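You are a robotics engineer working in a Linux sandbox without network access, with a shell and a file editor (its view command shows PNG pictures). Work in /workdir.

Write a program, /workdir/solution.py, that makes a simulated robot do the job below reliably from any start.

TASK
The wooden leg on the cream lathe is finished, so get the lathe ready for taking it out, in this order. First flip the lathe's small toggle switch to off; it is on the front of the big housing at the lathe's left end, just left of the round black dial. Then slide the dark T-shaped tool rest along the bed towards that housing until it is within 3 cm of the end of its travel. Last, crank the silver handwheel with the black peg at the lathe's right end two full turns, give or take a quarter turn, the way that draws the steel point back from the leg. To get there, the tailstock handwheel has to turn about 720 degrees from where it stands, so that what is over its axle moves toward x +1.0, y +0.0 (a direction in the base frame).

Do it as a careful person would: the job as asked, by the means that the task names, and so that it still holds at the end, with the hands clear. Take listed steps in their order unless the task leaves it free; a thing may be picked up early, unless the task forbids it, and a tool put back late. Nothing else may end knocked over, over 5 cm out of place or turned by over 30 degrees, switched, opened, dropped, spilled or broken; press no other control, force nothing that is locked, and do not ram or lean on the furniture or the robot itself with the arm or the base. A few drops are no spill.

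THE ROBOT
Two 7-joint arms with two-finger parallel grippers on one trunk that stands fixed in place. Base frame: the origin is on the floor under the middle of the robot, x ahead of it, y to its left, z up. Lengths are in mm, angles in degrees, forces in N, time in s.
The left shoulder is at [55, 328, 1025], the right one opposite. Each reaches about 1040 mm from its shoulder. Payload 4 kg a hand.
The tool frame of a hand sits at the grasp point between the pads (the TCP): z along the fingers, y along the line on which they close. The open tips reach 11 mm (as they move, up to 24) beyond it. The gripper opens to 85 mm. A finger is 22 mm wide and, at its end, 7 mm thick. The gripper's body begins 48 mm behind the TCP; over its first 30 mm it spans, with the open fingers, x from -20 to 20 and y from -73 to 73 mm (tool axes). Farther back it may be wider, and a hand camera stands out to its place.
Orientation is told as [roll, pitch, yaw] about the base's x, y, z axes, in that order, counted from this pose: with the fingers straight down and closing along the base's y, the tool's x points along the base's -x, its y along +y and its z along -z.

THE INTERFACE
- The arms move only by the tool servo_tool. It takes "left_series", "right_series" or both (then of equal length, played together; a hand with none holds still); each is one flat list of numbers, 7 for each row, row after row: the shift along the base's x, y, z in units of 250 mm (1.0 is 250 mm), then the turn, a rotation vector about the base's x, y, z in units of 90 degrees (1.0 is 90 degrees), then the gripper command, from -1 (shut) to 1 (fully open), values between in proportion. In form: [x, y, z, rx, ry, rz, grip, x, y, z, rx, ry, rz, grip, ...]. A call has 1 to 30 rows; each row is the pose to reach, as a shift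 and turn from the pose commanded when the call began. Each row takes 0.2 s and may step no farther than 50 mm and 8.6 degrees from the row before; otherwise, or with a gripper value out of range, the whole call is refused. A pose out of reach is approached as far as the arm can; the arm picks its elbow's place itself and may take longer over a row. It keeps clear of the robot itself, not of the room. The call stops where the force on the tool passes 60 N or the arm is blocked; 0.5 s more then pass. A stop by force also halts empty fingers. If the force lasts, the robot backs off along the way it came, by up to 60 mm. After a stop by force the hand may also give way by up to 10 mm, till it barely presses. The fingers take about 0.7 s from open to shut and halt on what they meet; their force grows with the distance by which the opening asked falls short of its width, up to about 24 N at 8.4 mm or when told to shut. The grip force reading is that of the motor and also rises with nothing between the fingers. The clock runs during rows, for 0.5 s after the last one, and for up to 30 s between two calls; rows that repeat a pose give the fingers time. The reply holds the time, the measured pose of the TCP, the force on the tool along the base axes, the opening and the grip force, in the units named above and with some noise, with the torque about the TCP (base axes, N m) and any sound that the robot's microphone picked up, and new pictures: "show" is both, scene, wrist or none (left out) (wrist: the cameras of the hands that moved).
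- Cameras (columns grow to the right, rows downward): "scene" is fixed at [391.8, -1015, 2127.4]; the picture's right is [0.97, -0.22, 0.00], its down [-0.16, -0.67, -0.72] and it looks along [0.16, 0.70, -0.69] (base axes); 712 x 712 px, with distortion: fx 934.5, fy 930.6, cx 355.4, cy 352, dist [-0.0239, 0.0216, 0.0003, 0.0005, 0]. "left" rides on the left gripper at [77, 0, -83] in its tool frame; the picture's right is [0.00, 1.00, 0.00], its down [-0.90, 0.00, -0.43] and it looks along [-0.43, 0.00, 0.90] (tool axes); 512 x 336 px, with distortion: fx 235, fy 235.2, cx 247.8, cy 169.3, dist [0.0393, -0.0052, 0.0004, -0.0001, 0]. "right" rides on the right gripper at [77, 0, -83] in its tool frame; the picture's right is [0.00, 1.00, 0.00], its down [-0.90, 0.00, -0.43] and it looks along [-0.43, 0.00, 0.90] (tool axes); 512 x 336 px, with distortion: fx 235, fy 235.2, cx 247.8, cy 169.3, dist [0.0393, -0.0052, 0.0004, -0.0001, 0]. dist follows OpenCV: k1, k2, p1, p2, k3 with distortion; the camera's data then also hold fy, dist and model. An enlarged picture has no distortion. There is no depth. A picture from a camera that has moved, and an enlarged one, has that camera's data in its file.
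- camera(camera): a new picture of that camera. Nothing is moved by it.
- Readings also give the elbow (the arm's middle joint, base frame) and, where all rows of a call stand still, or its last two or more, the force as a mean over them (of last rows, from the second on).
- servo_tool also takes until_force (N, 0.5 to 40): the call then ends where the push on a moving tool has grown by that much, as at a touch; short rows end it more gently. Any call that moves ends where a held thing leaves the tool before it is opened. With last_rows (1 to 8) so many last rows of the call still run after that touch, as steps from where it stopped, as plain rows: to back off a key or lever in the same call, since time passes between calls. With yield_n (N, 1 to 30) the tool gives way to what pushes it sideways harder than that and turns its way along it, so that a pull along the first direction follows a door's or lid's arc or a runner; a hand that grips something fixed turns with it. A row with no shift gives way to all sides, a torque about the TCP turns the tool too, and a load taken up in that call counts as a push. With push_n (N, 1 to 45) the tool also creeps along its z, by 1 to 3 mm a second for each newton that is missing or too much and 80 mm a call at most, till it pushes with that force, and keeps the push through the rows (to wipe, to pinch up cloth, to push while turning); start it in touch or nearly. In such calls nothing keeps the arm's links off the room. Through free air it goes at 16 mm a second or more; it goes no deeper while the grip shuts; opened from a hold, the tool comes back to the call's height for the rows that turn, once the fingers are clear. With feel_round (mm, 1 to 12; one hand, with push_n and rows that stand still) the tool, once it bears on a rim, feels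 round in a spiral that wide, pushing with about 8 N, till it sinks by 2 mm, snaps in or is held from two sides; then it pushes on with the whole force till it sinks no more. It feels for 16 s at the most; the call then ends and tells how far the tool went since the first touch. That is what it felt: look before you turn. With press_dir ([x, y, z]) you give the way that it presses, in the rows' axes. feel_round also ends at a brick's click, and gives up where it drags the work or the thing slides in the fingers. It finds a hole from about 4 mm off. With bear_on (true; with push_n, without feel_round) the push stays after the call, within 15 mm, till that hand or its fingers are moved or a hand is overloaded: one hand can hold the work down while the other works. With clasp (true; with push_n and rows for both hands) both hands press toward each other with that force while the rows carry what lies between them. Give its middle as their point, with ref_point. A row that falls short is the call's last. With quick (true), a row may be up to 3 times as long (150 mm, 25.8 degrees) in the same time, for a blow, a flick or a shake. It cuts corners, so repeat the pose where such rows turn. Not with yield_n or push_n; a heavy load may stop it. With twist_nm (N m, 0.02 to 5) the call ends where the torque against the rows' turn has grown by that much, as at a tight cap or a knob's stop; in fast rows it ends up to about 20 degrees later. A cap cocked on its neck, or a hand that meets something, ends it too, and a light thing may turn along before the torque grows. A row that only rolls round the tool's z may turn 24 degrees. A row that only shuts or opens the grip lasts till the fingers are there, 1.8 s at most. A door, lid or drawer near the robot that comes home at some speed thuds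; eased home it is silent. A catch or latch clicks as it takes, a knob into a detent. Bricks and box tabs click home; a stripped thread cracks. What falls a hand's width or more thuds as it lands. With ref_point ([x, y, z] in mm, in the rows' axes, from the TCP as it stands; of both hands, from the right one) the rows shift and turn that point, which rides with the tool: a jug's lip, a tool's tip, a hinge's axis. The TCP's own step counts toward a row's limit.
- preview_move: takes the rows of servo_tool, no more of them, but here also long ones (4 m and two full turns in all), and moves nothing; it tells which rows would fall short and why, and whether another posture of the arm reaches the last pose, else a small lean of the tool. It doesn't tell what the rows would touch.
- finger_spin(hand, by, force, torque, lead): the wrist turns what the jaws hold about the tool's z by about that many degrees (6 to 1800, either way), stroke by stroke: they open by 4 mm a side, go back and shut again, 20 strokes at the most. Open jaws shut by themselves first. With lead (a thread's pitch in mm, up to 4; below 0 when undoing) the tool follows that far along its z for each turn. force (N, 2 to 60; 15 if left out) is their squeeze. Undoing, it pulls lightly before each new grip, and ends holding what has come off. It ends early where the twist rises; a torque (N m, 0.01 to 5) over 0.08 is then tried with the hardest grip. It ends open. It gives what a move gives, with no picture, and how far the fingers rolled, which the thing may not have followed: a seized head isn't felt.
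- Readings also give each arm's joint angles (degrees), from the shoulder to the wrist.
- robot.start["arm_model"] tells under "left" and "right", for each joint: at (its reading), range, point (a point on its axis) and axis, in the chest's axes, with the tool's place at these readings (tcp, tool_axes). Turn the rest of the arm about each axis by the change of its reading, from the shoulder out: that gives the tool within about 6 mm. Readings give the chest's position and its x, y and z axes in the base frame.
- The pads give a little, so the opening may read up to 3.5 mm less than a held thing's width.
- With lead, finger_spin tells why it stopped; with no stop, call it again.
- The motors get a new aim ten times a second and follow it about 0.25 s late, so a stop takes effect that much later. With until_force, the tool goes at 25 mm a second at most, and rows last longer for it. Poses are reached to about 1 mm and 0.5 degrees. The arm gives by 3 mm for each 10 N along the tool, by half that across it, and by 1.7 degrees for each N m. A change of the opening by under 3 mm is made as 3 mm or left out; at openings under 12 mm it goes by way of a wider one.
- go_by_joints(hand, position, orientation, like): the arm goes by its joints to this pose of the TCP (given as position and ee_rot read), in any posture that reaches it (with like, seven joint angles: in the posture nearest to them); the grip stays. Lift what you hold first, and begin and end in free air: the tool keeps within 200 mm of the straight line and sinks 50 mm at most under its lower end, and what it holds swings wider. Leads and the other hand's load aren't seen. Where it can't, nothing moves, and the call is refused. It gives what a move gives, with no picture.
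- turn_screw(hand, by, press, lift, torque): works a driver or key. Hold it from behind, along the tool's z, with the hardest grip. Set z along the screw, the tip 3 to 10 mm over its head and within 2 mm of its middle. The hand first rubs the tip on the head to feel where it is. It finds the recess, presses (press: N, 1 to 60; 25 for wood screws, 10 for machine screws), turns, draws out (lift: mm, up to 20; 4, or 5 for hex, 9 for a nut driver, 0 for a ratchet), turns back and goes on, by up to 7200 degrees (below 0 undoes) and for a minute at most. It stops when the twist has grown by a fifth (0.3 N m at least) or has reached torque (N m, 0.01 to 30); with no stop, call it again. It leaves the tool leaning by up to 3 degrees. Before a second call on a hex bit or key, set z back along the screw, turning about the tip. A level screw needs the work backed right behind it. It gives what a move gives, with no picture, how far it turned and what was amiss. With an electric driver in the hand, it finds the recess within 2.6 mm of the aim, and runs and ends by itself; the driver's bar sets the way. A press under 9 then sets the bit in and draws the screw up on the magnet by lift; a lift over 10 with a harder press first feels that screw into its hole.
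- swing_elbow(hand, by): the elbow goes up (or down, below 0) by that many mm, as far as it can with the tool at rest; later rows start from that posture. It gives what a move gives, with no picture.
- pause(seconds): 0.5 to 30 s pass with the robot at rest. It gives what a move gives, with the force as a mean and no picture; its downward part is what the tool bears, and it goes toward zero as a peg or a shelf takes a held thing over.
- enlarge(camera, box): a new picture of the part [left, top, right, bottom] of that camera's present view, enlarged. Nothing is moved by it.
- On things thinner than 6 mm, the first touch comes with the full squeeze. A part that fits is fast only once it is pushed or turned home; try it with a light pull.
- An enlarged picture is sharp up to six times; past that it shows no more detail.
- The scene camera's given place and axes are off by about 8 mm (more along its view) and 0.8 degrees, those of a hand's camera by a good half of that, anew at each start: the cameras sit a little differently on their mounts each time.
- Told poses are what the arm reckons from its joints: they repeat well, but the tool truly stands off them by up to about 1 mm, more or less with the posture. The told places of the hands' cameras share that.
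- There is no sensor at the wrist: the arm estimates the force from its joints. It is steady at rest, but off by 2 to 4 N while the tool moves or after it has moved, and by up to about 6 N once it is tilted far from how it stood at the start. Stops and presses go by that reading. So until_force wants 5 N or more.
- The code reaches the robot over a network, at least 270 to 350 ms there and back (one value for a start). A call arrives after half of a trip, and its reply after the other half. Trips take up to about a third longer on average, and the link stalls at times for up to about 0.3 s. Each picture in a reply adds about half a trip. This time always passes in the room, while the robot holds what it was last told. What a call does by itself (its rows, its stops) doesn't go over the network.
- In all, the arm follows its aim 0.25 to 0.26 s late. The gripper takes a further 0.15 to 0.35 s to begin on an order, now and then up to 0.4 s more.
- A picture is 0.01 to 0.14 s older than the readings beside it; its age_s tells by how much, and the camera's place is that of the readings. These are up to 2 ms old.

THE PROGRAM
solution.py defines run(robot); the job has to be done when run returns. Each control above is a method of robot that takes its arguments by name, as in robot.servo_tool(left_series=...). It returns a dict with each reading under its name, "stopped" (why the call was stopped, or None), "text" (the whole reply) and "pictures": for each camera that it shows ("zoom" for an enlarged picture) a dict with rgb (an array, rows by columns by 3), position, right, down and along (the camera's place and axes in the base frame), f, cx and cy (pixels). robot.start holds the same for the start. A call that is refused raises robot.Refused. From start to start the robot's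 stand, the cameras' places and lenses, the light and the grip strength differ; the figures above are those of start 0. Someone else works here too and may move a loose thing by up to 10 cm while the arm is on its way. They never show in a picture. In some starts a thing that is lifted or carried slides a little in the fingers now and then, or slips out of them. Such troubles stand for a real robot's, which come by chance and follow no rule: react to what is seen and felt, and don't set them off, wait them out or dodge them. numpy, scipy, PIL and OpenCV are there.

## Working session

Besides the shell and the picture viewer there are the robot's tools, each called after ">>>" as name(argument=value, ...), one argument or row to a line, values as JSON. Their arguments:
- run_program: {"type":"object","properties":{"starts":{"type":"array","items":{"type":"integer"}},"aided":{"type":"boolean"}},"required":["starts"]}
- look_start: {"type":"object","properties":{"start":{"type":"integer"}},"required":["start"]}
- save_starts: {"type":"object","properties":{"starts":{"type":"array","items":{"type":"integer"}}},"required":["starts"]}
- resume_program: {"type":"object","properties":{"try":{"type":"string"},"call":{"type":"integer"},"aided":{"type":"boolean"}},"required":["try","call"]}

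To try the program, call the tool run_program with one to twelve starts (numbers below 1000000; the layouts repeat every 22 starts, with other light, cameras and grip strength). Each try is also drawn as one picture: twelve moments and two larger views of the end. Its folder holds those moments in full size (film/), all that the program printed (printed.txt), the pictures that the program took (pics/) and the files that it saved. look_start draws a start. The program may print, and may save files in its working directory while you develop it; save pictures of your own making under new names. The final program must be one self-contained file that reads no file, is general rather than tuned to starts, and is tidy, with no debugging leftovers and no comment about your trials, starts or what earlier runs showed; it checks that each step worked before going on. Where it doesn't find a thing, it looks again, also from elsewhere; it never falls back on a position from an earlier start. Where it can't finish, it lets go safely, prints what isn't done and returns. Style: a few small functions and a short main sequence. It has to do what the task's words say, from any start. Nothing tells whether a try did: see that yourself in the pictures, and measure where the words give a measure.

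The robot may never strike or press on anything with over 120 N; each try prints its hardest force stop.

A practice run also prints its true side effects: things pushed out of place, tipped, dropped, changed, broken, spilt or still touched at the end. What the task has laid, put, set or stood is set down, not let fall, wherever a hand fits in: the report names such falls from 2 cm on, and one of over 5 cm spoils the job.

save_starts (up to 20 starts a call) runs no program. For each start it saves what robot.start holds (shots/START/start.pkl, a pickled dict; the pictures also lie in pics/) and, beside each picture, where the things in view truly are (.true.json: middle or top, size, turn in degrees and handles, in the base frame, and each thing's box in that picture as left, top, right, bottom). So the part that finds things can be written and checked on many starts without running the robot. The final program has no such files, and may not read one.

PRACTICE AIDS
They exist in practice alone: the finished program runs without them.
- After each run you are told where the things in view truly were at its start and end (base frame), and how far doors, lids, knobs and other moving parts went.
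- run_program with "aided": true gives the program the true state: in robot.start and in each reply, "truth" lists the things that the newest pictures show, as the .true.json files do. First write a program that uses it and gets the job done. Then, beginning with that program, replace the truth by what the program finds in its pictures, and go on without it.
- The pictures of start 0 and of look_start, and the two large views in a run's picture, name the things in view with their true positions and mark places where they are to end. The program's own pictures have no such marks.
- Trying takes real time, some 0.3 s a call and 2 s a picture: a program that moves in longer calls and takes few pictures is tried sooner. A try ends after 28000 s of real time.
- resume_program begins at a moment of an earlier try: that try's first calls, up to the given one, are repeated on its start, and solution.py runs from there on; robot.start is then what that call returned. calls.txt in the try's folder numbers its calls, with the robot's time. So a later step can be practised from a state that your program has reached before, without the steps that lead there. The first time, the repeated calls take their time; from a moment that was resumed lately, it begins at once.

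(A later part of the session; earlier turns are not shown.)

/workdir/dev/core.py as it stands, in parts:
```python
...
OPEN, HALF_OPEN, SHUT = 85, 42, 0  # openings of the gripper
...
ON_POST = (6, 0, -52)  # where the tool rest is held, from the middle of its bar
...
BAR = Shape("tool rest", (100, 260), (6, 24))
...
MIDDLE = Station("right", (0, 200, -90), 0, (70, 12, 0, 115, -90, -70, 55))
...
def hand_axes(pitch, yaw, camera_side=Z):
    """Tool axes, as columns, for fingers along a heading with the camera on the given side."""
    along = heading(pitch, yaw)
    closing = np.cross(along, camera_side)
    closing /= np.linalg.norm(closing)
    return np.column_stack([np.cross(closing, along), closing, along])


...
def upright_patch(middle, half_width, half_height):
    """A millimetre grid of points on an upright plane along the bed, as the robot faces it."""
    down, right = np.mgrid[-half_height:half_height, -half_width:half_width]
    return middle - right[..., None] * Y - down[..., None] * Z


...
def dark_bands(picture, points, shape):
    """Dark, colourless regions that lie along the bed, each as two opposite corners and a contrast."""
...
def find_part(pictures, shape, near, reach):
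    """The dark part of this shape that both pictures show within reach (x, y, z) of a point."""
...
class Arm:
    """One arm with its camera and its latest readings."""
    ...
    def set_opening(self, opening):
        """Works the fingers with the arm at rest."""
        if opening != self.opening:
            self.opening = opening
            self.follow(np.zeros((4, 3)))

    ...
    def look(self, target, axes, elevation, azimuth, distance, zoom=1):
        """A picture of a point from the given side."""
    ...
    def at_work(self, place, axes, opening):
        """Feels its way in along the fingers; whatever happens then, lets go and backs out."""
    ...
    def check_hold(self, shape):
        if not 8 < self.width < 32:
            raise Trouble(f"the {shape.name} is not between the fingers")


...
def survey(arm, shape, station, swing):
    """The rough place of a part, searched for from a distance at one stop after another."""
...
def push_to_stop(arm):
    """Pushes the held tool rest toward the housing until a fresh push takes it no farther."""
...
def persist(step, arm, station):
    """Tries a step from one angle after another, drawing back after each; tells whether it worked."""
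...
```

```bash
cd /workdir; cat dev/tail.py; cat dev/fault1.py; cat dev/t12.py; cat dev/sheet.py; cat runs/016_start15/log.txt | head -150; cat runs/016_start15/printed.txt
```

```text
# ---- dev logging
import pickle
np.set_printoptions(suppress=True,precision=1,linewidth=200)
_n=[0]
_note=Arm.note
def note(self,reply):
    _note(self,reply); h=self.hand
    print(' ',h[0],'t%.0f'%reply['time'],self.place,'F',np.array(reply[h+'_wrist_force']),'w',self.width,'q',np.round(reply[h+'_joint angles']).astype(int),'STOP' if self.stopped else '','CLICK' if 'click' in reply.get('text','') else '','SHORT' if 'out of reach' in reply.get('text','') else '',file=LOG,flush=True)
Arm.note=note
LOG=open('log.txt','w')
_look=Arm.look
def look(self,target,*a,**k):
    p=_look(self,target,*a,**k); p['target']=target; p['tcp']=self.place; p['R']=self.axes; p['err']=self.camera_error; _n[0]+=1; pickle.dump(p,open('v%02d.pkl'%_n[0],'wb')); print('look',_n[0],a[1:],file=LOG,flush=True); return p
Arm.look=look
def logged(f):
    def g(*a,**k):
        r=f(*a,**k); print(f.__name__,r,file=LOG,flush=True); return r
    return g
for _f in 'find_part find_switch lever_is_down find_crank find_camera_error'.split(): globals()[_f]=logged(globals()[_f])

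# ---- fault injection
_cnt={'sw':0,'bar':0,'turn':0}
_fs=find_switch
def find_switch(*a):
    _cnt['sw']+=1; r=_fs(*a); return r+(0,28,0) if _cnt['sw']==1 else r
_pp=pinpoint
def pinpoint(arm,shape,*a,**k):
    r=_pp(arm,shape,*a,**k)
    if shape is BAR:
        _cnt['bar']+=1
        if _cnt['bar']==1: return r._replace(middle=r.middle+(0,45,0))
        if _cnt['bar']==2: return r._replace(middle=r.middle+(0,90,0))
    return r
_turn=Handwheel.turn
_stops=[[90,180,630],[135,315,540],[270,405,585]][int(np.random.default_rng().integers(3))]
def turn(self,arm):
    k=_cnt['turn']; _cnt['turn']+=1
    if k>=3: return _turn(self,arm)
    g=self.goal; self.goal=_stops[k]
    try: _turn(self,arm)
    finally: self.goal=g
    self.angle+=60
    raise Trouble('injected at %d'%_stops[k])
Handwheel.turn=turn
_sight=Handwheel.sight
def sight(self,*a):
    _sight(self,*a); print('sighted %.0f'%self.angle,self.centre)
Handwheel.sight=sight
from t11 import *
import collections
W=collections.defaultdict(list); S=collections.defaultdict(list)
for d in sorted(sum((glob.glob(g) for g in sys.argv[1:]),[])):
    if not os.path.exists(d+'/log.txt'): continue
    looks=[(int(m[1]),eval(m[2].replace('np.float64',''))) for l in open(d+'/log.txt') if (m:=re.match(r'look (\d+) (.*)',l))]
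    ld=lambda k: pickle.load(open(f'{d}/v{k:02d}.pkl','rb')); i=0
    while i<len(looks):
        k,v=looks[i]; i+=1
        if v[2]==335: sh={-20:DIAL,0:BAR,20:PEG}[v[1]]; reach=(130,260,130)
        elif v[2] in (220,200): sh=PEG if ld(k)['target'][1]<-250 else BAR; reach=(40,120,40)
        else: continue
        i+=1; P=[ld(k),ld(k+1)]; c=cands(P,sh,P[0]['target'],reach)
        W[sh.name,v[2]].append(c[0][1] if c else 0); S[sh.name,v[2]].append(c[1][1] if len(c)>1 else 0)
for k in W: print(k,'win',np.sort(W[k])[:10],'n',len(W[k]),'second',np.sort(S[k])[::-1][:5])
import sys,pickle,numpy as np
from PIL import Image,ImageDraw
def sheet(files,out,cols=3,scale=1):
    ims=[]
    for f in files:
        im=Image.fromarray(pickle.load(open(f,'rb'))['rgb']) if f.endswith('pkl') else Image.open(f).convert('RGB')
        im=im.resize((int(im.width*scale),int(im.height*scale)),Image.LANCZOS); ImageDraw.Draw(im).text((3,3),'/'.join(f.split('/')[-3:]),fill=(0,255,0)); ims.append(im)
    w=max(i.width for i in ims);h=max(i.height for i in ims)
    W=Image.new('RGB',(w*cols,h*((len(ims)+cols-1)//cols)))
    for i,im in enumerate(ims): W.paste(im,(i%cols*w,i//cols*h))
    W.save(out)
if __name__=='__main__':
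    sheet(sys.argv[4:],sys.argv[1],int(sys.argv[2]),float(sys.argv[3]))
  l t0 [ 373.5  335.2 1128.8] F [0. 0. 0.] w 85.2 q [106 -30  69  93  28  98 144]   
  r t0 [ 373.5 -335.6 1129.1] F [0. 0. 0.] w 85.2 q [-108  -18  -80   90  -18   93 -153]   
  l t12 [ 469.   564.1 1193.6] F [ 1.4  0.6 -0.8] w 85.2 q [-75  14  -6 110 101 -82 -57]   
find_camera_error [ 1.   1.9 -2.3]
  l t15 [ 510.3  549.  1148.8] F [ 3.5  1.2 -1.8] w 85.2 q [-70  19  -9 114  95 -74 -49]   
look 1 (37, -20, 335)
  l t17 [ 515.9  546.8 1032.2] F [ 1.3  1.9 -0.4] w 85.2 q [-68  33  -8 121  89 -71 -26]   
look 2 (18, -20, 275)
find_part Part(middle=array([ 653.5,  390.2, 1000.1]), length=np.float64(46.42516921574969), thickness=np.float64(44.32080456792312))
  l t21 [ 593.7  568.9 1037.4] F [ 2.5  2.4 -2.1] w 85.2 q [-61  37 -10 110  86 -65 -34]   
look 3 (35, -45, 225)
  l t24 [ 572.2  451.1 1013.6] F [ 2.5  1.5 -1.3] w 85.2 q [-55  34 -14 130  68 -64 -12]   
look 4 (35, -5, 185)
find_switch [ 660.6  460.9 1001.2]
  l t30 [ 542.8  527.  1060.1] F [ 1.8  1.3 -0.4] w 85.2 q [-65  29 -11 120  86 -68 -31]   
  l t34 [ 542.5  526.7 1060.6] F [ 1.1  2.3 -0.8] w 0.0 q [-65  29 -11 120  86 -68 -31]   
  l t38 [ 625.9  496.6 1042. ] F [ 1.6  2.5 -2. ] w 0.0 q [-54  34 -15 116  75 -59 -28]   
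  l t42 [ 625.6  497.3 1001.9] F [ 2.6  1.8 -1.5] w 0.0 q [-54  40 -14 117  73 -60 -20]   
  l t42 [ 625.3  497.5 1010.2] F [ 2.   0.1 -1.6] w 0.0 q [-54  39 -14 117  73 -60 -22]   
  l t45 [ 542.7  527.4 1029.1] F [ 3.7  0.7 -1.4] w 0.0 q [-65  34 -11 122  84 -68 -25]   
  l t47 [ 543.1  527.  1028.9] F [ 3.7  0.6 -1.5] w 85.2 q [-65  34 -11 122  84 -68 -25]   
  l t49 [ 593.   597.7 1038.1] F [ 2.7  1.  -1.6] w 85.2 q [-63  39 -10 105  89 -67 -37]   
look 5 (35, -45, 225)
lever_is_down False
  l t52 [ 467.9  563.3 1193.1] F [ 3.5  1.7 -1.8] w 85.2 q [-75  13  -6 111 101 -81 -57]   
  l t53 [ 469.2  564.  1193.6] F [ 3.   0.8 -1.6] w 85.2 q [-75  14  -6 110 101 -82 -57]   
find_camera_error [ 0.7  1.3 -2.9]
  l t56 [ 524.7  543.3 1167.5] F [ 4.3  1.4 -1.3] w 85.2 q [-68  17  -9 112  95 -72 -53]   
look 6 (41, -20, 335)
  l t58 [ 522.3  545.2 1050.6] F [ 2.6  2.9 -1. ] w 85.2 q [-67  30  -8 121  89 -71 -29]   
look 7 (22, -20, 275)
find_part Part(middle=array([662.1, 382.3, 994.4]), length=np.float64(47.400302698344234), thickness=np.float64(42.51896300213673))
  l t61 [ 593.4  549.8 1030.8] F [ 2.5  1.5 -1.9] w 85.2 q [-60  37 -11 113  84 -65 -30]   
look 8 (35, -41, 225)
  l t64 [ 588.4  442.7 1019.5] F [ 4.2  2.5 -0.5] w 85.2 q [-53  33 -15 129  66 -62 -14]   
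look 9 (39, -5, 185)
find_switch [ 661.5  459.4 1001.2]
  l t69 [ 543.7  496.8 1060.5] F [ 2.4  2.5 -2.3] w 85.2 q [-63  27 -12 125  82 -66 -28]   
  l t72 [ 544.   497.  1060.3] F [ 1.9  2.2 -2.5] w 0.0 q [-63  27 -12 125  82 -66 -28]   
  l t76 [ 626.8  467.1 1042. ] F [ 2.5  0.9 -0.8] w 0.0 q [-52  33 -15 119  70 -58 -24]   
  l t79 [ 625.7  467.5 1013.4] F [1.1 2.1 0.4] w 0.0 q [-51  37 -15 120  68 -60 -18] STOP CLICK 
  l t80 [ 626.5  466.8 1020.5] F [ 1.4  1.8 -0.6] w 0.0 q [-51  36 -15 120  68 -59 -19]   
  l t82 [ 543.7  497.2 1039.4] F [ 1.9  2.4 -1.6] w 0.0 q [-63  30 -12 126  81 -66 -23]   
  l t85 [ 543.8  497.3 1039.9] F [ 2.4  2.3 -1.3] w 85.2 q [-63  30 -12 126  81 -66 -23]   
  l t86 [ 584.7  557.3 1037.1] F [ 0.9  1.  -0.5] w 85.2 q [-62  36 -11 112  85 -66 -32]   
look 10 (35, -41, 225)
lever_is_down True
  l t90 [ 468.9  564.8 1194.5] F [ 1.3  2.3 -0.2] w 85.2 q [-74  14  -6 110 101 -82 -57]   
  r t101 [ 453.6   -0.  1193.5] F [-1.3  3.9  0.6] w 85.2 q [ 71  11  -4 113 -91 -71  57]   
find_camera_error [ 4.1 -0.6 -1.1]
  r t104 [ 498.     0.7 1148.4] F [-2.9  3.3  0.5] w 85.2 q [ 66  18  -2 115 -83 -67  48]   
look 11 (37, 0, 335)
  r t106 [ 503.5   -0.4 1032.3] F [-2.8  2.8 -0.2] w 85.2 q [ 66  32  -1 122 -74 -70  25]   
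look 12 (18, 0, 275)
find_part Part(middle=array([ 658.5, -100.7, 1034.8]), length=np.float64(158.231395255543), thickness=np.float64(13.4722674087281))
  r t109 [ 549.9 -109.  1057.2] F [-3.2  4.2 -0.8] w 85.2 q [ 56  24   3 127 -72 -61  28]   
look 13 (35, 0, 205)
  r t111 [ 520.9 -107.8  994.8] F [-3.   3.5 -0.3] w 85.2 q [ 59  33   2 132 -70 -68  14]   
look 14 (16, 0, 205)
find_part Part(middle=array([ 657.3, -101.2, 1034.2]), length=np.float64(155.3914432675641), thickness=np.float64(12.50024275022406))
  r t114 [ 576.4  -64.1 1005.3] F [-2.6  1.9 -0.8] w 85.2 q [ 50  32   4 129 -49 -60  14]   
  r t118 [637.5 -57.9 989.6] F [-5.5  2.7 -0.5] w 85.2 q [ 45  37   5 121 -42 -56  13] STOP  
  r t120 [ 551.8  -65.6 1012.7] F [-1.1  2.  -1. ] w 85.2 q [ 53  29   3 132 -50 -61  14]   
  r t123 [ 454.1   -0.  1194.1] F [-2.7  2.  -0.7] w 85.2 q [ 72  12  -3 113 -91 -71  57]   
  r t124 [ 454.     0.5 1193.3] F [-2.5  1.5 -0.5] w 85.2 q [ 72  12  -3 113 -91 -71  57]   
find_camera_error [ 4.1 -0.2 -1.1]
  r t126 [ 512.5   -0.3 1167.2] F [-3.2  3.5 -1.1] w 85.2 q [ 66  16   0 113 -84 -64  52]   
look 15 (41, 0, 335)
  r t128 [ 509.8    1.2 1049.9] F [-1.7  4.1 -0.6] w 85.2 q [ 66  30   0 121 -74 -68  28]   
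look 16 (22, 0, 275)
find_part Part(middle=array([ 660.5, -101.3, 1033.8]), length=np.float64(158.61126278506055), thickness=np.float64(13.120473459776946))
  r t131 [ 561.2 -109.  1067.3] F [-2.7  2.9 -0.4] w 85.2 q [ 56  23   5 125 -72 -59  32]   
look 17 (39, 0, 205)
  r t134 [ 527.4 -107.8 1007.8] F [-2.7  2.8 -0.3] w 85.2 q [ 59  31   3 131 -70 -66  17]   
look 18 (20, 0, 205)
find_part Part(middle=array([ 659.4, -101. , 1033.7]), length=np.float64(157.5049845460865), thickness=np.float64(12.836817885287246))
  r t137 [ 578.8  -18.8 1004.3] F [-2.2  0.4 -0.3] w 85.2 q [ 55  34   4 122 -56 -59  19]   
  r t141 [665.4 -11.  982. ] F [-3.3  2.9  0.3] w 85.2 q [ 47  41   6 111 -46 -52  17]   
  r t144 [665.2 -10.9 982.4] F [-3.3  2.9  0.3] w 0.0 q [ 47  41   6 111 -46 -52  17]   
  r t147 [665.2 -10.9 982.4] F [-3.3  2.9  0.3] w 85.2 q [ 47  41   6 111 -46 -52  17]   
  r t149 [ 578.8  -18.6 1005.9] F [-0.6  3.2 -0.8] w 85.2 q [ 54  34   4 123 -53 -58  18]   
  r t152 [ 453.2   -0.1 1193.7] F [-2.3  2.6 -1.2] w 85.2 q [ 73  12  -2 113 -92 -71  57]   
  r t153 [ 453.6   -0.2 1193.4] F [-2.4  2.6 -1.1] w 85.2 q [ 73  12  -2 113 -91 -71  57]   
find_camera_error [ 4.1 -0.2 -0.4]
  r t156 [ 484.4    0.3 1129.2] F [-3.5  3.   0.4] w 85.2 q [ 70  19   0 118 -83 -67  44]   
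look 19 (33, 0, 335)
  r t158 [ 498.1    0.7 1014.5] F [-2.2  2.5  1. ] w 85.2 q [ 68  35   1 124 -73 -70  21]   
look 20 (14, 0, 275)
find_part Part(middle=array([ 658.3, -100.7, 1034.9]), length=np.float64(157.60436943643657), thickness=np.float64(12.534547054062614))
  r t161 [ 541.9 -107.5 1043.4] F [-1.7  4.   0.1] w 85.2 q [ 59  25   5 128 -72 -62  25]   
look 21 (31, 0, 205)
  r t163 [ 516.7 -107.7  981. ] F [-2.5  2.5  0.3] w 85.2 q [ 60  36   2 133 -70 -70  11]   
look 22 (12, 0, 205)
find_part Part(middle=array([ 658.3, -100.5, 1033.9]), length=np.float64(156.50455356510747), thickness=np.float64(11.710300370111497))
  r t166 [ 577.8 -108.  1005. ] F [-3.5  3.2 -0.1] w 85.2 q [ 38  30  -5 134 -42 -64  12]   
  r t170 [ 665.1 -101.   982.5] F [-3.4  2.9 -0.1] w 85.2 q [ 32  38  -2 122 -33 -58  12]   
  r t173 [ 664.7 -100.   982.7] F [-2.5  5.9  0.1] w 20.4 q [ 32  38  -2 122 -33 -58  13]   
  r t180 [664.8  28.2 982.8] F [ -9.4 -10.7   1.3] w 20.4 q [ 46  44  -3 104 -56 -55  29]   
  r t186 [665.  169.9 982.7] F [-10.1 -10.3   1.1] w 20.4 q [ 55  54  -4  79 -74 -55  49]   
  r t189 [665.2 199.9 982.6] F [-4.6 -0.2  0.7] w 20.4 q [ 57  57  -5  72 -78 -56  54] STOP  
  r t191 [665.2 199.9 982.5] F [-3.9 -1.4  1. ] w 20.4 q [ 57  56  -5  72 -78 -56  54] STOP  
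  r t194 [664.5 200.4 981.9] F [-2.7  3.7 -1.5] w 85.2 q [ 56  56  -5  74 -76 -55  53]   
  r t196 [ 578.3  193.3 1006.1] F [-0.5  2.1  0.1] w 85.2 q [ 62  49  -6  85 -78 -62  49]   
  r t197 [ 542.3  205.  1042.2] F [-1.4  1.7 -1. ] w 85.2 q [ 66  46  -8  84 -83 -66  54]   
look 23 (31, 0, 205)
  r t200 [516.7 206.7 980.8] F [-2.6  2.7  0.3] w 85.2 q [ 69  51  -7  88 -80 -68  44]   
look 24 (12, 0, 205)
  r t204 [ 454.5   -0.5 1194.1] F [-1.9  2.8 -1.2] w 85.2 q [ 67  12  -9 113 -91 -72  57]   
  r t205 [ 454.7    0.1 1193.6] F [-2.1  3.4 -1.3] w 85.2 q [ 71  12  -4 113 -91 -71  57]   
find_camera_error [ 3.8 -0.6 -0.8]
  r t208 [ 474.4    0.2 1114.4] F [-2.2  3.  -0.4] w 85.2 q [ 69  21  -3 120 -83 -70  40]   
look 25 (30, 0, 335)
  r t210 [495.1  -0.1 999.5] F [-1.8  3.4 -0.8] w 85.2 q [ 67  37  -1 124 -73 -72  19]   
look 26 (11, 0, 275)
  r t213 [ 474.4  201.9 1114.9] F [-2.8  2.5 -0.4] w 85.2 q [ 75  41  -5  80 -92 -76  61]   
look 27 (30, 0, 335)
  r t215 [ 496.   199.8 1000.4] F [-2.8  2.6 -0.3] w 85.2 q [ 74  51  -3  85 -87 -73  45]   
look 28 (11, 0, 275)
find_part Part(middle=array([ 661.2,  199.9, 1034.2]), length=np.float64(160.41728521708205), thickness=np.float64(12.425189043816431))
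  r t218 [ 539.2  191.6 1033.5] F [-2.5  3.5 -0.8] w 85.2 q [ 70  51  -4  72 -95 -75  59]   
look 29 (28, 0, 205)
  r t220 [518.2 191.9 970.3] F [-2.7  3.3 -0.2] w 85.2 q [ 72  57  -3  75 -94 -76  50]   
look 30 (9, 0, 205)
  r t224 [ 454.1    0.3 1194.1] F [-2.3  3.4 -1.1] w 85.2 q [ 70  12  -6 113 -91 -71  58]   
Attempt failed: the switch is still on
Done: switch the lathe off
Attempt failed: the right hand can't get to [663. -56. 982.]
Attempt failed: the tool rest is not between the fingers
Attempt failed: the tool rest is not to be seen
Attempt failed: the tool rest is not to be seen
Not done: slide the tool rest to the housing; crank the handwheel two turns back
```

```bash
cd /workdir/dev; cat t11.py; R=../runs/016_start15; python3 sheet.py /tmp/a.png 2 1.0 $R/v23.pkl $R/v24.pkl $R/v29.pkl $R/v30.pkl $R/v17.pkl $R/v18.pkl; python3 -c "
from PIL import Image; print(Image.open('/tmp/a.png').size)"
```

```text
import glob,pickle,re,sys,os
from core import *
np.set_printoptions(suppress=True,precision=1,linewidth=220)
def cands(pictures,shape,near,reach):
    points = upright_patch(near, reach[1] + shape.length[1], 200); cl=[]
    for bands in product(*(dark_bands(picture, points, shape) for picture in pictures)):
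        seen, contrasts = zip(*bands)
        corners = triangulate(pictures, seen)
        part = Part(corners.mean(axis=(0, 1)), *(corners[:, 0] - corners[:, 1]).mean(axis=0)[1:])
        if (np.abs(corners[0] - corners[1])[:, 1].max() < 6 and np.all(np.abs(part.middle - near) < reach)
                and shape.length[0] < part.length < shape.length[1] and shape.thickness[0] < part.thickness < shape.thickness[1]):
            for k in cl:
                if np.linalg.norm(k[0].middle-part.middle)<25: k[1]+=min(contrasts)**2;break
            else: cl.append([part,min(contrasts)**2])
    return sorted(cl,key=lambda k:-k[1])
if __name__=='__main__':
  for d in sorted(sum((glob.glob(g) for g in sys.argv[1:]),[])):
    if not os.path.exists(d+'/log.txt'): continue
    ld=lambda k: pickle.load(open(f'{d}/v{k:02d}.pkl','rb'))
    for l in open(d+'/log.txt'):
        m=re.match(r'look (\d+) \((\d+), (-?\d+), 335',l)
        if not m: continue
        P=[ld(int(m[1])),ld(int(m[1])+1)]; sh={-20:DIAL,0:BAR,20:PEG}[int(m[3])]
        c=cands(P,sh,P[0]['target'],(130,260,130))
        if len(c)!=1 and (not c or c[1][1]>0.1*c[0][1]) or c[0][1]<1: print(d[-11:],m[1],m[2],sh.name,[(np.r_[k[0].middle,k[0][1:]].round().astype(int).tolist(),round(float(k[1]),1)) for k in c[:4]])
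(1024, 999)
```

View /tmp/a.png

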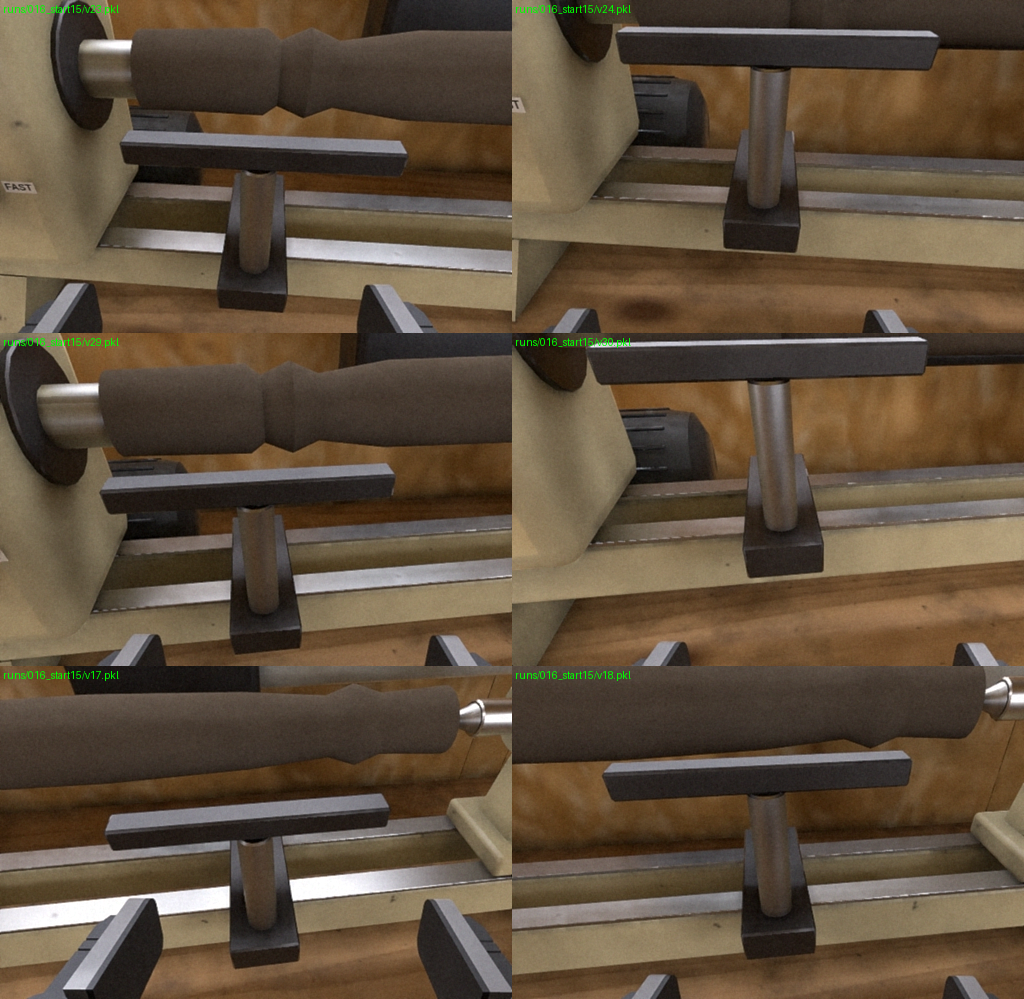

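```bash
cd /workdir/dev; cat > t13.py <<'EOF'
from t11 import *
d=sys.argv[1]
ld=lambda k: pickle.load(open(f'{d}/v{k:02d}.pkl','rb'))
for k in map(int,sys.argv[2:]):
    p=ld(k); pts=upright_patch(p['target'],120+260,200)
    print(k,p['target'],p['rgb'].shape)
    for c,w in dark_bands(p,pts,BAR):
        print('    ',c.mean(0).round(),(c[0]-c[1])[1:],round(float(w),2))
EOF
python3 t13.py ../runs/016_start15 23 24 29 30 17 18; sed -i 's/(220,200)/(220,200,205)/' t12.py; python3 t12.py '/workdir/runs/014*' '/workdir/runs/015*' '/workdir/runs/016*'
```

```text
23 [ 658.3  199.9 1033.9] (333, 512, 3)
     [ 658.  199. 1033.] [154.   9.] 0.32
     [ 658.  199. 1034.] [156.  10.] 0.36
     [ 658.  199. 1034.] [156.  12.] 0.4
     [ 658.  228. 1065.] [67.  6.] 0.21
     [ 658.  199. 1034.] [158.  12.] 0.41
     [ 658.  199. 1034.] [158.  14.] 0.44
     [ 658.  198. 1034.] [159.  14.] 0.44
     [ 658.  113. 1009.] [62.  4.] 0.08
     [658. 253. 990.] [92. 25.] 0.13
     [658. 202. 956.] [91.  2.] 0.1
     [658. 204. 910.] [65.  7.] 0.27
24 [ 658.3  199.9 1033.9] (333, 512, 3)
     [ 658.  211. 1033.] [96.  9.] 0.36
     [658. 110. 977.] [65.  3.] 0.11
     [658. 250. 971.] [82.  2.] 0.08
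     [658. 105. 949.] [90. 10.] 0.1
     [658. 211. 940.] [82.  4.] 0.27
     [658. 328. 893.] [123.  11.] 0.09
     [658. 227. 896.] [64.  6.] 0.07
29 [ 661.2  199.9 1034.2] (333, 512, 3)
     [ 661.  192. 1032.] [142.   8.] 0.21
     [ 661.  199. 1032.] [158.  10.] 0.31
     [ 661.  199. 1032.] [158.  12.] 0.36
     [ 661.  229. 1060.] [65.  2.] 0.22
     [ 661.  199. 1033.] [158.  13.] 0.39
     [ 661.  199. 1032.] [160.  14.] 0.41
     [ 661.  198. 1032.] [161.  16.] 0.43
     [ 661.  108. 1003.] [70.  4.] 0.09
     [ 661.  101. 1003.] [106.   9.] 0.16
     [661. 253. 984.] [93. 24.] 0.15
     [661. 235. 985.] [134.  25.] 0.13
     [661. 204. 951.] [61.  2.] 0.07
     [661. 204. 904.] [64.  2.] 0.21
30 [ 661.2  199.9 1034.2] (333, 512, 3)
     [661. 251. 966.] [84.  3.] 0.1
     [661. 209. 953.] [64.  2.] 0.03
     [661. 107. 944.] [70.  4.] 0.07
     [661. 239. 960.] [138.  17.] 0.08
     [661. 104. 946.] [96. 11.] 0.13
     [661. 209. 937.] [86.  5.] 0.26
17 [ 660.5 -101.3 1033.8] (333, 512, 3)
     [ 660. -101. 1032.] [156.  10.] 0.36
     [660.  31. 880.] [61.  4.] 0.24
     [ 660. -101. 1032.] [157.  11.] 0.38
     [660.  32. 878.] [62.  7.] 0.26
     [ 660. -101. 1033.] [158.  12.] 0.4
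     [ 660. -101. 1032.] [159.  13.] 0.42
     [ 660. -101. 1033.] [160.  14.] 0.43
     [ 660. -105. 1054.] [151.   7.] 0.14
     [ 660. -101. 1033.] [160.  14.] 0.43
     [ 660. -102. 1033.] [163.  16.] 0.44
18 [ 660.5 -101.3 1033.8] (333, 512, 3)
     [ 660.  -95. 1033.] [143.  10.] 0.39
     [ 660. -101. 1033.] [157.  11.] 0.43
     [ 660. -101. 1033.] [157.  12.] 0.45
     [ 660. -101. 1033.] [158.  13.] 0.47
     [ 660. -101. 1033.] [158.  13.] 0.47
     [ 660. -101. 1033.] [159.  14.] 0.49
     [ 660. -151. 1000.] [104.   5.] 0.08
     [ 660.  -56. 1000.] [71.  2.] 0.08
     [660. -60. 990.] [62.  6.] 0.16
     [ 660. -101. 1033.] [160.  15.] 0.49
     [ 660. -102.  965.] [113.   5.] 0.02
     [660. -84. 949.] [88.  8.] 0.03
('black peg', 335) win [2.5 3.  3.6 3.7 3.7 4.1 4.1 4.2 4.4 4.4] n 32 second [0.2 0.2 0.1 0.1 0.1]
('black peg', 205) win [ 7.5  9.5  9.6  9.8 10.5 11.7 11.9 12.2 12.7 13.9] n 58 second [3.5 1.7 1.7 1.5 0.8]
('round black dial', 335) win [17.8 17.9 18.1 18.9 19.3 19.9 20.5 20.8 21.2 24.2] n 12 second [0.5 0.4 0.3 0.3 0.2]
('tool rest', 335) win [0.  3.  3.1 3.5 3.6 4.7 5.3 5.6 5.6 6. ] n 14 second [0.1 0.1 0.1 0.  0. ]
('tool rest', 205) win [0.  0.  0.5 0.6 1.4 1.7 3.1 5.1 6.1 6.6] n 13 second [0 0 0 0 0]
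```

```bash
cd /workdir/dev; cat > exp1.py <<'EOF'

# ---- experiment: the bar from many heights
def sweep(arm,near,yaw):
    for e in (48,44,40,36,32,28,24,20):
        arm.look(near,hand_axes(min(max(e-14,12),28),yaw),e,0,205,zoom=1.5)
def exp(arm,swing):
    near=survey(arm,BAR,MIDDLE,0)
    sweep(arm,near,-8)
    bar=find_part([arm.look(near,hand_axes(20,-8),e,0,205,zoom=1.5) for e in (40,21)],BAR,near,(40,120,40)).middle
    with arm.at_work(bar + ON_POST, hand_axes(15, 5), OPEN):
        arm.set_opening(SHUT); arm.check_hold(BAR); push_to_stop(arm)
        at_stop = np.array([bar[0], arm.place[1], bar[2]])
    sweep(arm,at_stop,5)
def run(robot):
    persist(exp,Arm(robot,'right'),MIDDLE)
EOF
cat core.py tail.py exp1.py > ../solution.py
```

```text
(no output)
```

>>> run_program(
  starts=[15,18,19,20,21,22,23,9],
  aided=true,
)

```text
start 15: the program ran to its end; ended at 94 s after 70 calls; force stops 0; side effects: none; picture: runs/017_start15/film.png
truly, at the start (base frame, mm): lathe switch middle [643.0, 460.0, 1009.0], turned to 50.0 degrees (shut 0.0, open 50.0); tool rest middle [702.0, -100.0, 950.0], slid to 0.0 (shut 0.0, open 300.0); tailstock handwheel middle [750.0, -454.0, 1052.0], turned to -0.0 degrees (shut -1080.0, open 60.0); lathe speed dial middle [654.0, 390.0, 1000.0], turned to 0.0 degrees (shut 0.0, open 180.0); tailstock centre middle [750.0, -305.0, 1050.0], slid to -0.0 (shut -9.0, open 0.0)
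truly, at the end (base frame, mm): lathe switch middle [643.0, 460.0, 1009.0], turned to 50.0 degrees (shut 0.0, open 50.0); tool rest middle [702.0, 200.0, 950.0], slid to 300.0 (shut 0.0, open 300.0); tailstock handwheel middle [750.0, -454.0, 1052.0], turned to -0.0 degrees (shut -1080.0, open 60.0); lathe speed dial middle [654.0, 390.0, 1000.0], turned to 0.0 degrees (shut 0.0, open 180.0); turned leg middle [750.0, 30.0, 1050.0], turned to 316113.8 degrees (shut 0.0, open 360.0); tailstock centre middle [750.0, -305.0, 1050.0], slid to -0.0 (shut -9.0, open 0.0)
truly, parts that move: lathe switch turns from 0 (shut) to 50 (open) degrees: 50 at the start, 50 to 50 on the way, 50 at the end; tool rest slides from 0 (shut) to 300 (open) mm: 0 at the start, 0 to 300 on the way, 300 at the end; tailstock handwheel turns from -1080 (shut) to 60 (open) degrees: -0 at the start, -0 to -0 on the way, -0 at the end; lathe speed dial turns from 0 (shut) to 180 (open) degrees: 0 at the start, 0 to 0 on the way, 0 at the end; tailstock centre slides from -9 (shut) to 0 (open) mm: -0 at the start, -0 to -0 on the way, -0 at the end; turned leg turns from 0 (shut) to 360 (open) degrees: 71283.8 at the start, 71283.8 to 316114 on the way, 316114 at the end

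start 18: the program ran to its end; ended at 118 s after 83 calls; force stops 0; side effects: none; picture: runs/017_start18/film.png
truly, at the start (base frame, mm): lathe switch middle [643.0, 510.0, 1009.0], turned to 50.0 degrees (shut 0.0, open 50.0); tool rest middle [702.0, -50.0, 950.0], slid to 0.0 (shut 0.0, open 300.0); tailstock handwheel middle [750.0, -404.0, 1052.0], turned to -0.0 degrees (shut -1080.0, open 60.0); lathe speed dial middle [654.0, 440.0, 1000.0], turned to 0.0 degrees (shut 0.0, open 180.0); tailstock centre middle [750.0, -255.0, 1050.0], slid to -0.0 (shut -9.0, open 0.0); abrasive block middle [570.0, -570.0, 815.0], turned 0.0 degrees
truly, at the end (base frame, mm): lathe switch middle [643.0, 510.0, 1009.0], turned to 50.0 degrees (shut 0.0, open 50.0); tool rest middle [702.0, 250.0, 950.0], slid to 300.0 (shut 0.0, open 300.0); tailstock handwheel middle [750.0, -404.0, 1052.0], turned to -0.0 degrees (shut -1080.0, open 60.0); lathe speed dial middle [654.0, 440.0, 1000.0], turned to 0.0 degrees (shut 0.0, open 180.0); turned leg middle [750.0, 80.0, 1050.0], turned to 390843.8 degrees (shut 0.0, open 360.0); tailstock centre middle [750.0, -255.0, 1050.0], slid to -0.0 (shut -9.0, open 0.0)
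truly, parts that move: lathe switch turns from 0 (shut) to 50 (open) degrees: 50 at the start, 50 to 50 on the way, 50 at the end; tool rest slides from 0 (shut) to 300 (open) mm: 0 at the start, 0 to 300 on the way, 300 at the end; tailstock handwheel turns from -1080 (shut) to 60 (open) degrees: -0 at the start, -0 to -0 on the way, -0 at the end; lathe speed dial turns from 0 (shut) to 180 (open) degrees: 0 at the start, 0 to 0 on the way, 0 at the end; tailstock centre slides from -9 (shut) to 0 (open) mm: -0 at the start, -0 to -0 on the way, -0 at the end; turned leg turns from 0 (shut) to 360 (open) degrees: 63723.8 at the start, 63723.8 to 390844 on the way, 390844 at the end
Attempt failed: the right hand can't get to [ 559.  253. 1079.]
Attempt failed: the right hand can't get to [ 564.  247. 1076.]
Attempt failed: the right hand can't get to [ 565.  247. 1076.]
Attempt failed: the right hand can't get to [ 565.  247. 1076.]

start 19: the program ran to its end; ended at 120 s after 83 calls; force stops 0; side effects: none; picture: runs/017_start19/film.png
truly, at the start (base frame, mm): lathe switch middle [643.0, 510.0, 1009.0], turned to 50.0 degrees (shut 0.0, open 50.0); tool rest middle [702.0, -50.0, 950.0], slid to 0.0 (shut 0.0, open 300.0); tailstock handwheel middle [750.0, -404.0, 1052.0], turned to -0.0 degrees (shut -1080.0, open 60.0); lathe speed dial middle [654.0, 440.0, 1000.0], turned to 0.0 degrees (shut 0.0, open 180.0); tailstock centre middle [750.0, -255.0, 1050.0], slid to -0.0 (shut -9.0, open 0.0); abrasive block middle [570.0, -570.0, 815.0], turned 0.0 degrees
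truly, at the end (base frame, mm): lathe switch middle [643.0, 510.0, 1009.0], turned to 50.0 degrees (shut 0.0, open 50.0); tool rest middle [702.0, 250.0, 950.0], slid to 300.0 (shut 0.0, open 300.0); tailstock handwheel middle [750.0, -404.0, 1052.0], turned to -0.0 degrees (shut -1080.0, open 60.0); lathe speed dial middle [654.0, 440.0, 1000.0], turned to 0.0 degrees (shut 0.0, open 180.0); turned leg middle [750.0, 80.0, 1050.0], turned to 394473.8 degrees (shut 0.0, open 360.0); tailstock centre middle [750.0, -255.0, 1050.0], slid to -0.0 (shut -9.0, open 0.0)
truly, parts that move: lathe switch turns from 0 (shut) to 50 (open) degrees: 50 at the start, 50 to 50 on the way, 50 at the end; tool rest slides from 0 (shut) to 300 (open) mm: 0 at the start, 0 to 300 on the way, 300 at the end; tailstock handwheel turns from -1080 (shut) to 60 (open) degrees: -0 at the start, -0 to -0 on the way, -0 at the end; lathe speed dial turns from 0 (shut) to 180 (open) degrees: 0 at the start, 0 to 0 on the way, 0 at the end; tailstock centre slides from -9 (shut) to 0 (open) mm: -0 at the start, -0 to -0 on the way, -0 at the end; turned leg turns from 0 (shut) to 360 (open) degrees: 63573.8 at the start, 63573.8 to 394474 on the way, 394474 at the end
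Attempt failed: the right hand can't get to [ 557.  253. 1078.]
Attempt failed: the right hand can't get to [ 559.  247. 1075.]
Attempt failed: the right hand can't get to [ 557.  246. 1076.]
Attempt failed: the right hand can't get to [ 560.  247. 1074.]

start 20: the program ran to its end; ended at 121 s after 83 calls; force stops 0; side effects: none; picture: runs/017_start20/film.png
truly, at the start (base frame, mm): lathe switch middle [643.0, 510.0, 1009.0], turned to 50.0 degrees (shut 0.0, open 50.0); tool rest middle [702.0, -50.0, 950.0], slid to 0.0 (shut 0.0, open 300.0); tailstock handwheel middle [750.0, -404.0, 1052.0], turned to -0.0 degrees (shut -1080.0, open 60.0); lathe speed dial middle [654.0, 440.0, 1000.0], turned to 0.0 degrees (shut 0.0, open 180.0); tailstock centre middle [750.0, -255.0, 1050.0], slid to -0.0 (shut -9.0, open 0.0); abrasive block middle [570.0, -570.0, 815.0], turned 0.0 degrees
truly, at the end (base frame, mm): lathe switch middle [643.0, 510.0, 1009.0], turned to 50.0 degrees (shut 0.0, open 50.0); tool rest middle [702.0, 250.0, 950.0], slid to 300.0 (shut 0.0, open 300.0); tailstock handwheel middle [750.0, -404.0, 1052.0], turned to -0.0 degrees (shut -1080.0, open 60.0); lathe speed dial middle [654.0, 440.0, 1000.0], turned to 0.0 degrees (shut 0.0, open 180.0); turned leg middle [750.0, 80.0, 1050.0], turned to 397563.8 degrees (shut 0.0, open 360.0); tailstock centre middle [750.0, -255.0, 1050.0], slid to -0.0 (shut -9.0, open 0.0)
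truly, parts that move: lathe switch turns from 0 (shut) to 50 (open) degrees: 50 at the start, 50 to 50 on the way, 50 at the end; tool rest slides from 0 (shut) to 300 (open) mm: 0 at the start, 0 to 300 on the way, 300 at the end; tailstock handwheel turns from -1080 (shut) to 60 (open) degrees: -0 at the start, -0 to -0 on the way, -0 at the end; lathe speed dial turns from 0 (shut) to 180 (open) degrees: 0 at the start, 0 to 0 on the way, 0 at the end; tailstock centre slides from -9 (shut) to 0 (open) mm: -0 at the start, -0 to -0 on the way, -0 at the end; turned leg turns from 0 (shut) to 360 (open) degrees: 63543.8 at the start, 63543.8 to 397564 on the way, 397564 at the end
Attempt failed: the right hand can't get to [ 558.  254. 1079.]
Attempt failed: the right hand can't get to [ 558.  247. 1079.]
Attempt failed: the right hand can't get to [ 560.  247. 1079.]
Attempt failed: the right hand can't get to [ 560.  247. 1078.]

start 21: the program ran to its end; ended at 119 s after 83 calls; force stops 0; side effects: none; picture: runs/017_start21/film.png
truly, at the start (base frame, mm): lathe switch middle [643.0, 510.0, 1009.0], turned to 50.0 degrees (shut 0.0, open 50.0); tool rest middle [702.0, -50.0, 950.0], slid to 0.0 (shut 0.0, open 300.0); tailstock handwheel middle [750.0, -404.0, 1052.0], turned to -0.0 degrees (shut -1080.0, open 60.0); lathe speed dial middle [654.0, 440.0, 1000.0], turned to 0.0 degrees (shut 0.0, open 180.0); tailstock centre middle [750.0, -255.0, 1050.0], slid to -0.0 (shut -9.0, open 0.0); abrasive block middle [570.0, -570.0, 815.0], turned 0.0 degrees
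truly, at the end (base frame, mm): lathe switch middle [643.0, 510.0, 1009.0], turned to 50.0 degrees (shut 0.0, open 50.0); tool rest middle [702.0, 250.0, 950.0], slid to 300.0 (shut 0.0, open 300.0); tailstock handwheel middle [750.0, -404.0, 1052.0], turned to -0.0 degrees (shut -1080.0, open 60.0); lathe speed dial middle [654.0, 440.0, 1000.0], turned to 0.0 degrees (shut 0.0, open 180.0); turned leg middle [750.0, 80.0, 1050.0], turned to 391923.8 degrees (shut 0.0, open 360.0); tailstock centre middle [750.0, -255.0, 1050.0], slid to -0.0 (shut -9.0, open 0.0)
truly, parts that move: lathe switch turns from 0 (shut) to 50 (open) degrees: 50 at the start, 50 to 50 on the way, 50 at the end; tool rest slides from 0 (shut) to 300 (open) mm: 0 at the start, 0 to 300 on the way, 300 at the end; tailstock handwheel turns from -1080 (shut) to 60 (open) degrees: -0 at the start, -0 to -0 on the way, -0 at the end; lathe speed dial turns from 0 (shut) to 180 (open) degrees: 0 at the start, 0 to 0 on the way, 0 at the end; tailstock centre slides from -9 (shut) to 0 (open) mm: -0 at the start, -0 to -0 on the way, -0 at the end; turned leg turns from 0 (shut) to 360 (open) degrees: 62553.8 at the start, 62553.8 to 391924 on the way, 391924 at the end
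Attempt failed: the right hand can't get to [ 560.  254. 1080.]
Attempt failed: the right hand can't get to [ 563.  248. 1078.]
Attempt failed: the right hand can't get to [ 562.  248. 1078.]
Attempt failed: the right hand can't get to [ 558.  247. 1080.]

start 22: the program ran to its end; ended at 181 s after 142 calls; force stops 0; side effects: none; picture: runs/017_start22/film.png
truly, at the start (base frame, mm): lathe switch middle [643.0, 460.0, 1009.0], turned to 50.0 degrees (shut 0.0, open 50.0); tool rest middle [702.0, -100.0, 950.0], slid to 0.0 (shut 0.0, open 300.0); tailstock handwheel middle [750.0, -454.0, 1052.0], turned to -0.0 degrees (shut -1080.0, open 60.0); lathe speed dial middle [654.0, 390.0, 1000.0], turned to 0.0 degrees (shut 0.0, open 180.0); tailstock centre middle [750.0, -305.0, 1050.0], slid to -0.0 (shut -9.0, open 0.0)
truly, at the end (base frame, mm): lathe switch middle [643.0, 460.0, 1009.0], turned to 50.0 degrees (shut 0.0, open 50.0); tool rest middle [702.0, 200.0, 950.0], slid to 300.0 (shut 0.0, open 300.0); tailstock handwheel middle [750.0, -454.0, 1052.0], turned to -0.0 degrees (shut -1080.0, open 60.0); lathe speed dial middle [654.0, 390.0, 1000.0], turned to 0.0 degrees (shut 0.0, open 180.0); turned leg middle [750.0, 30.0, 1050.0], turned to 578043.8 degrees (shut 0.0, open 360.0); tailstock centre middle [750.0, -305.0, 1050.0], slid to -0.0 (shut -9.0, open 0.0)
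truly, parts that move: lathe switch turns from 0 (shut) to 50 (open) degrees: 50 at the start, 50 to 50 on the way, 50 at the end; tool rest slides from 0 (shut) to 300 (open) mm: 0 at the start, 0 to 300 on the way, 300 at the end; tailstock handwheel turns from -1080 (shut) to 60 (open) degrees: -0 at the start, -0 to -0 on the way, -0 at the end; lathe speed dial turns from 0 (shut) to 180 (open) degrees: 0 at the start, 0 to 0 on the way, 0 at the end; tailstock centre slides from -9 (shut) to 0 (open) mm: -0 at the start, -0 to -0 on the way, -0 at the end; turned leg turns from 0 (shut) to 360 (open) degrees: 64293.8 at the start, 64293.8 to 578044 on the way, 578044 at the end
Attempt failed: the right hand can't get to [ 454.    0. 1194.]
Attempt failed: it found no way there; nothing moved

start 23: the program ran to its end; ended at 91 s after 70 calls; force stops 0; side effects: none; picture: runs/017_start23/film.png
truly, at the start (base frame, mm): lathe switch middle [643.0, 560.0, 1009.0], turned to 50.0 degrees (shut 0.0, open 50.0); tool rest middle [702.0, 0.0, 950.0], slid to 0.0 (shut 0.0, open 300.0); tailstock handwheel middle [750.0, -354.0, 1052.0], turned to -0.0 degrees (shut -1080.0, open 60.0); tailstock centre middle [750.0, -205.0, 1050.0], slid to -0.0 (shut -9.0, open 0.0); lathe speed dial middle [654.0, 490.0, 1000.0], turned to 0.0 degrees (shut 0.0, open 180.0); abrasive block middle [570.0, -520.0, 815.0], turned 0.0 degrees
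truly, at the end (base frame, mm): lathe switch middle [643.0, 560.0, 1009.0], turned to 50.0 degrees (shut 0.0, open 50.0); tool rest middle [702.0, 300.0, 950.0], slid to 300.0 (shut 0.0, open 300.0); tailstock handwheel middle [750.0, -354.0, 1052.0], turned to -0.0 degrees (shut -1080.0, open 60.0); turned leg middle [750.0, 130.0, 1050.0], turned to 325143.8 degrees (shut 0.0, open 360.0); tailstock centre middle [750.0, -205.0, 1050.0], slid to -0.0 (shut -9.0, open 0.0); lathe speed dial middle [654.0, 490.0, 1000.0], turned to 0.0 degrees (shut 0.0, open 180.0)
truly, parts that move: lathe switch turns from 0 (shut) to 50 (open) degrees: 50 at the start, 50 to 50 on the way, 50 at the end; tool rest slides from 0 (shut) to 300 (open) mm: 0 at the start, 0 to 300 on the way, 300 at the end; tailstock handwheel turns from -1080 (shut) to 60 (open) degrees: -0 at the start, -0 to -0 on the way, -0 at the end; tailstock centre slides from -9 (shut) to 0 (open) mm: -0 at the start, -0 to -0 on the way, -0 at the end; lathe speed dial turns from 0 (shut) to 180 (open) degrees: 0 at the start, 0 to 0 on the way, 0 at the end; turned leg turns from 0 (shut) to 360 (open) degrees: 80883.8 at the start, 80883.8 to 325144 on the way, 325144 at the end

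start 9: the program ran to its end; ended at 87 s after 70 calls; force stops 0; side effects: none; picture: runs/017_start9/film.png
truly, at the start (base frame, mm): lathe switch middle [643.0, 460.0, 1009.0], turned to 50.0 degrees (shut 0.0, open 50.0); tool rest middle [702.0, -100.0, 950.0], slid to 0.0 (shut 0.0, open 300.0); tailstock handwheel middle [750.0, -454.0, 1052.0], turned to -0.0 degrees (shut -1080.0, open 60.0); lathe speed dial middle [654.0, 390.0, 1000.0], turned to 0.0 degrees (shut 0.0, open 180.0); tailstock centre middle [750.0, -305.0, 1050.0], slid to -0.0 (shut -9.0, open 0.0)
truly, at the end (base frame, mm): lathe switch middle [643.0, 460.0, 1009.0], turned to 50.0 degrees (shut 0.0, open 50.0); tool rest middle [702.0, 200.0, 950.0], slid to 300.0 (shut 0.0, open 300.0); tailstock handwheel middle [750.0, -454.0, 1052.0], turned to -0.0 degrees (shut -1080.0, open 60.0); lathe speed dial middle [654.0, 390.0, 1000.0], turned to 0.0 degrees (shut 0.0, open 180.0); turned leg middle [750.0, 30.0, 1050.0], turned to 297183.8 degrees (shut 0.0, open 360.0); tailstock centre middle [750.0, -305.0, 1050.0], slid to -0.0 (shut -9.0, open 0.0)
truly, parts that move: lathe switch turns from 0 (shut) to 50 (open) degrees: 50 at the start, 50 to 50 on the way, 50 at the end; tool rest slides from 0 (shut) to 300 (open) mm: 0 at the start, 0 to 300 on the way, 300 at the end; tailstock handwheel turns from -1080 (shut) to 60 (open) degrees: -0 at the start, -0 to -0 on the way, -0 at the end; lathe speed dial turns from 0 (shut) to 180 (open) degrees: 0 at the start, 0 to 0 on the way, 0 at the end; tailstock centre slides from -9 (shut) to 0 (open) mm: -0 at the start, -0 to -0 on the way, -0 at the end; turned leg turns from 0 (shut) to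 360 (open) degrees: 63543.8 at the start, 63543.8 to 297184 on the way, 297184 at the end
```

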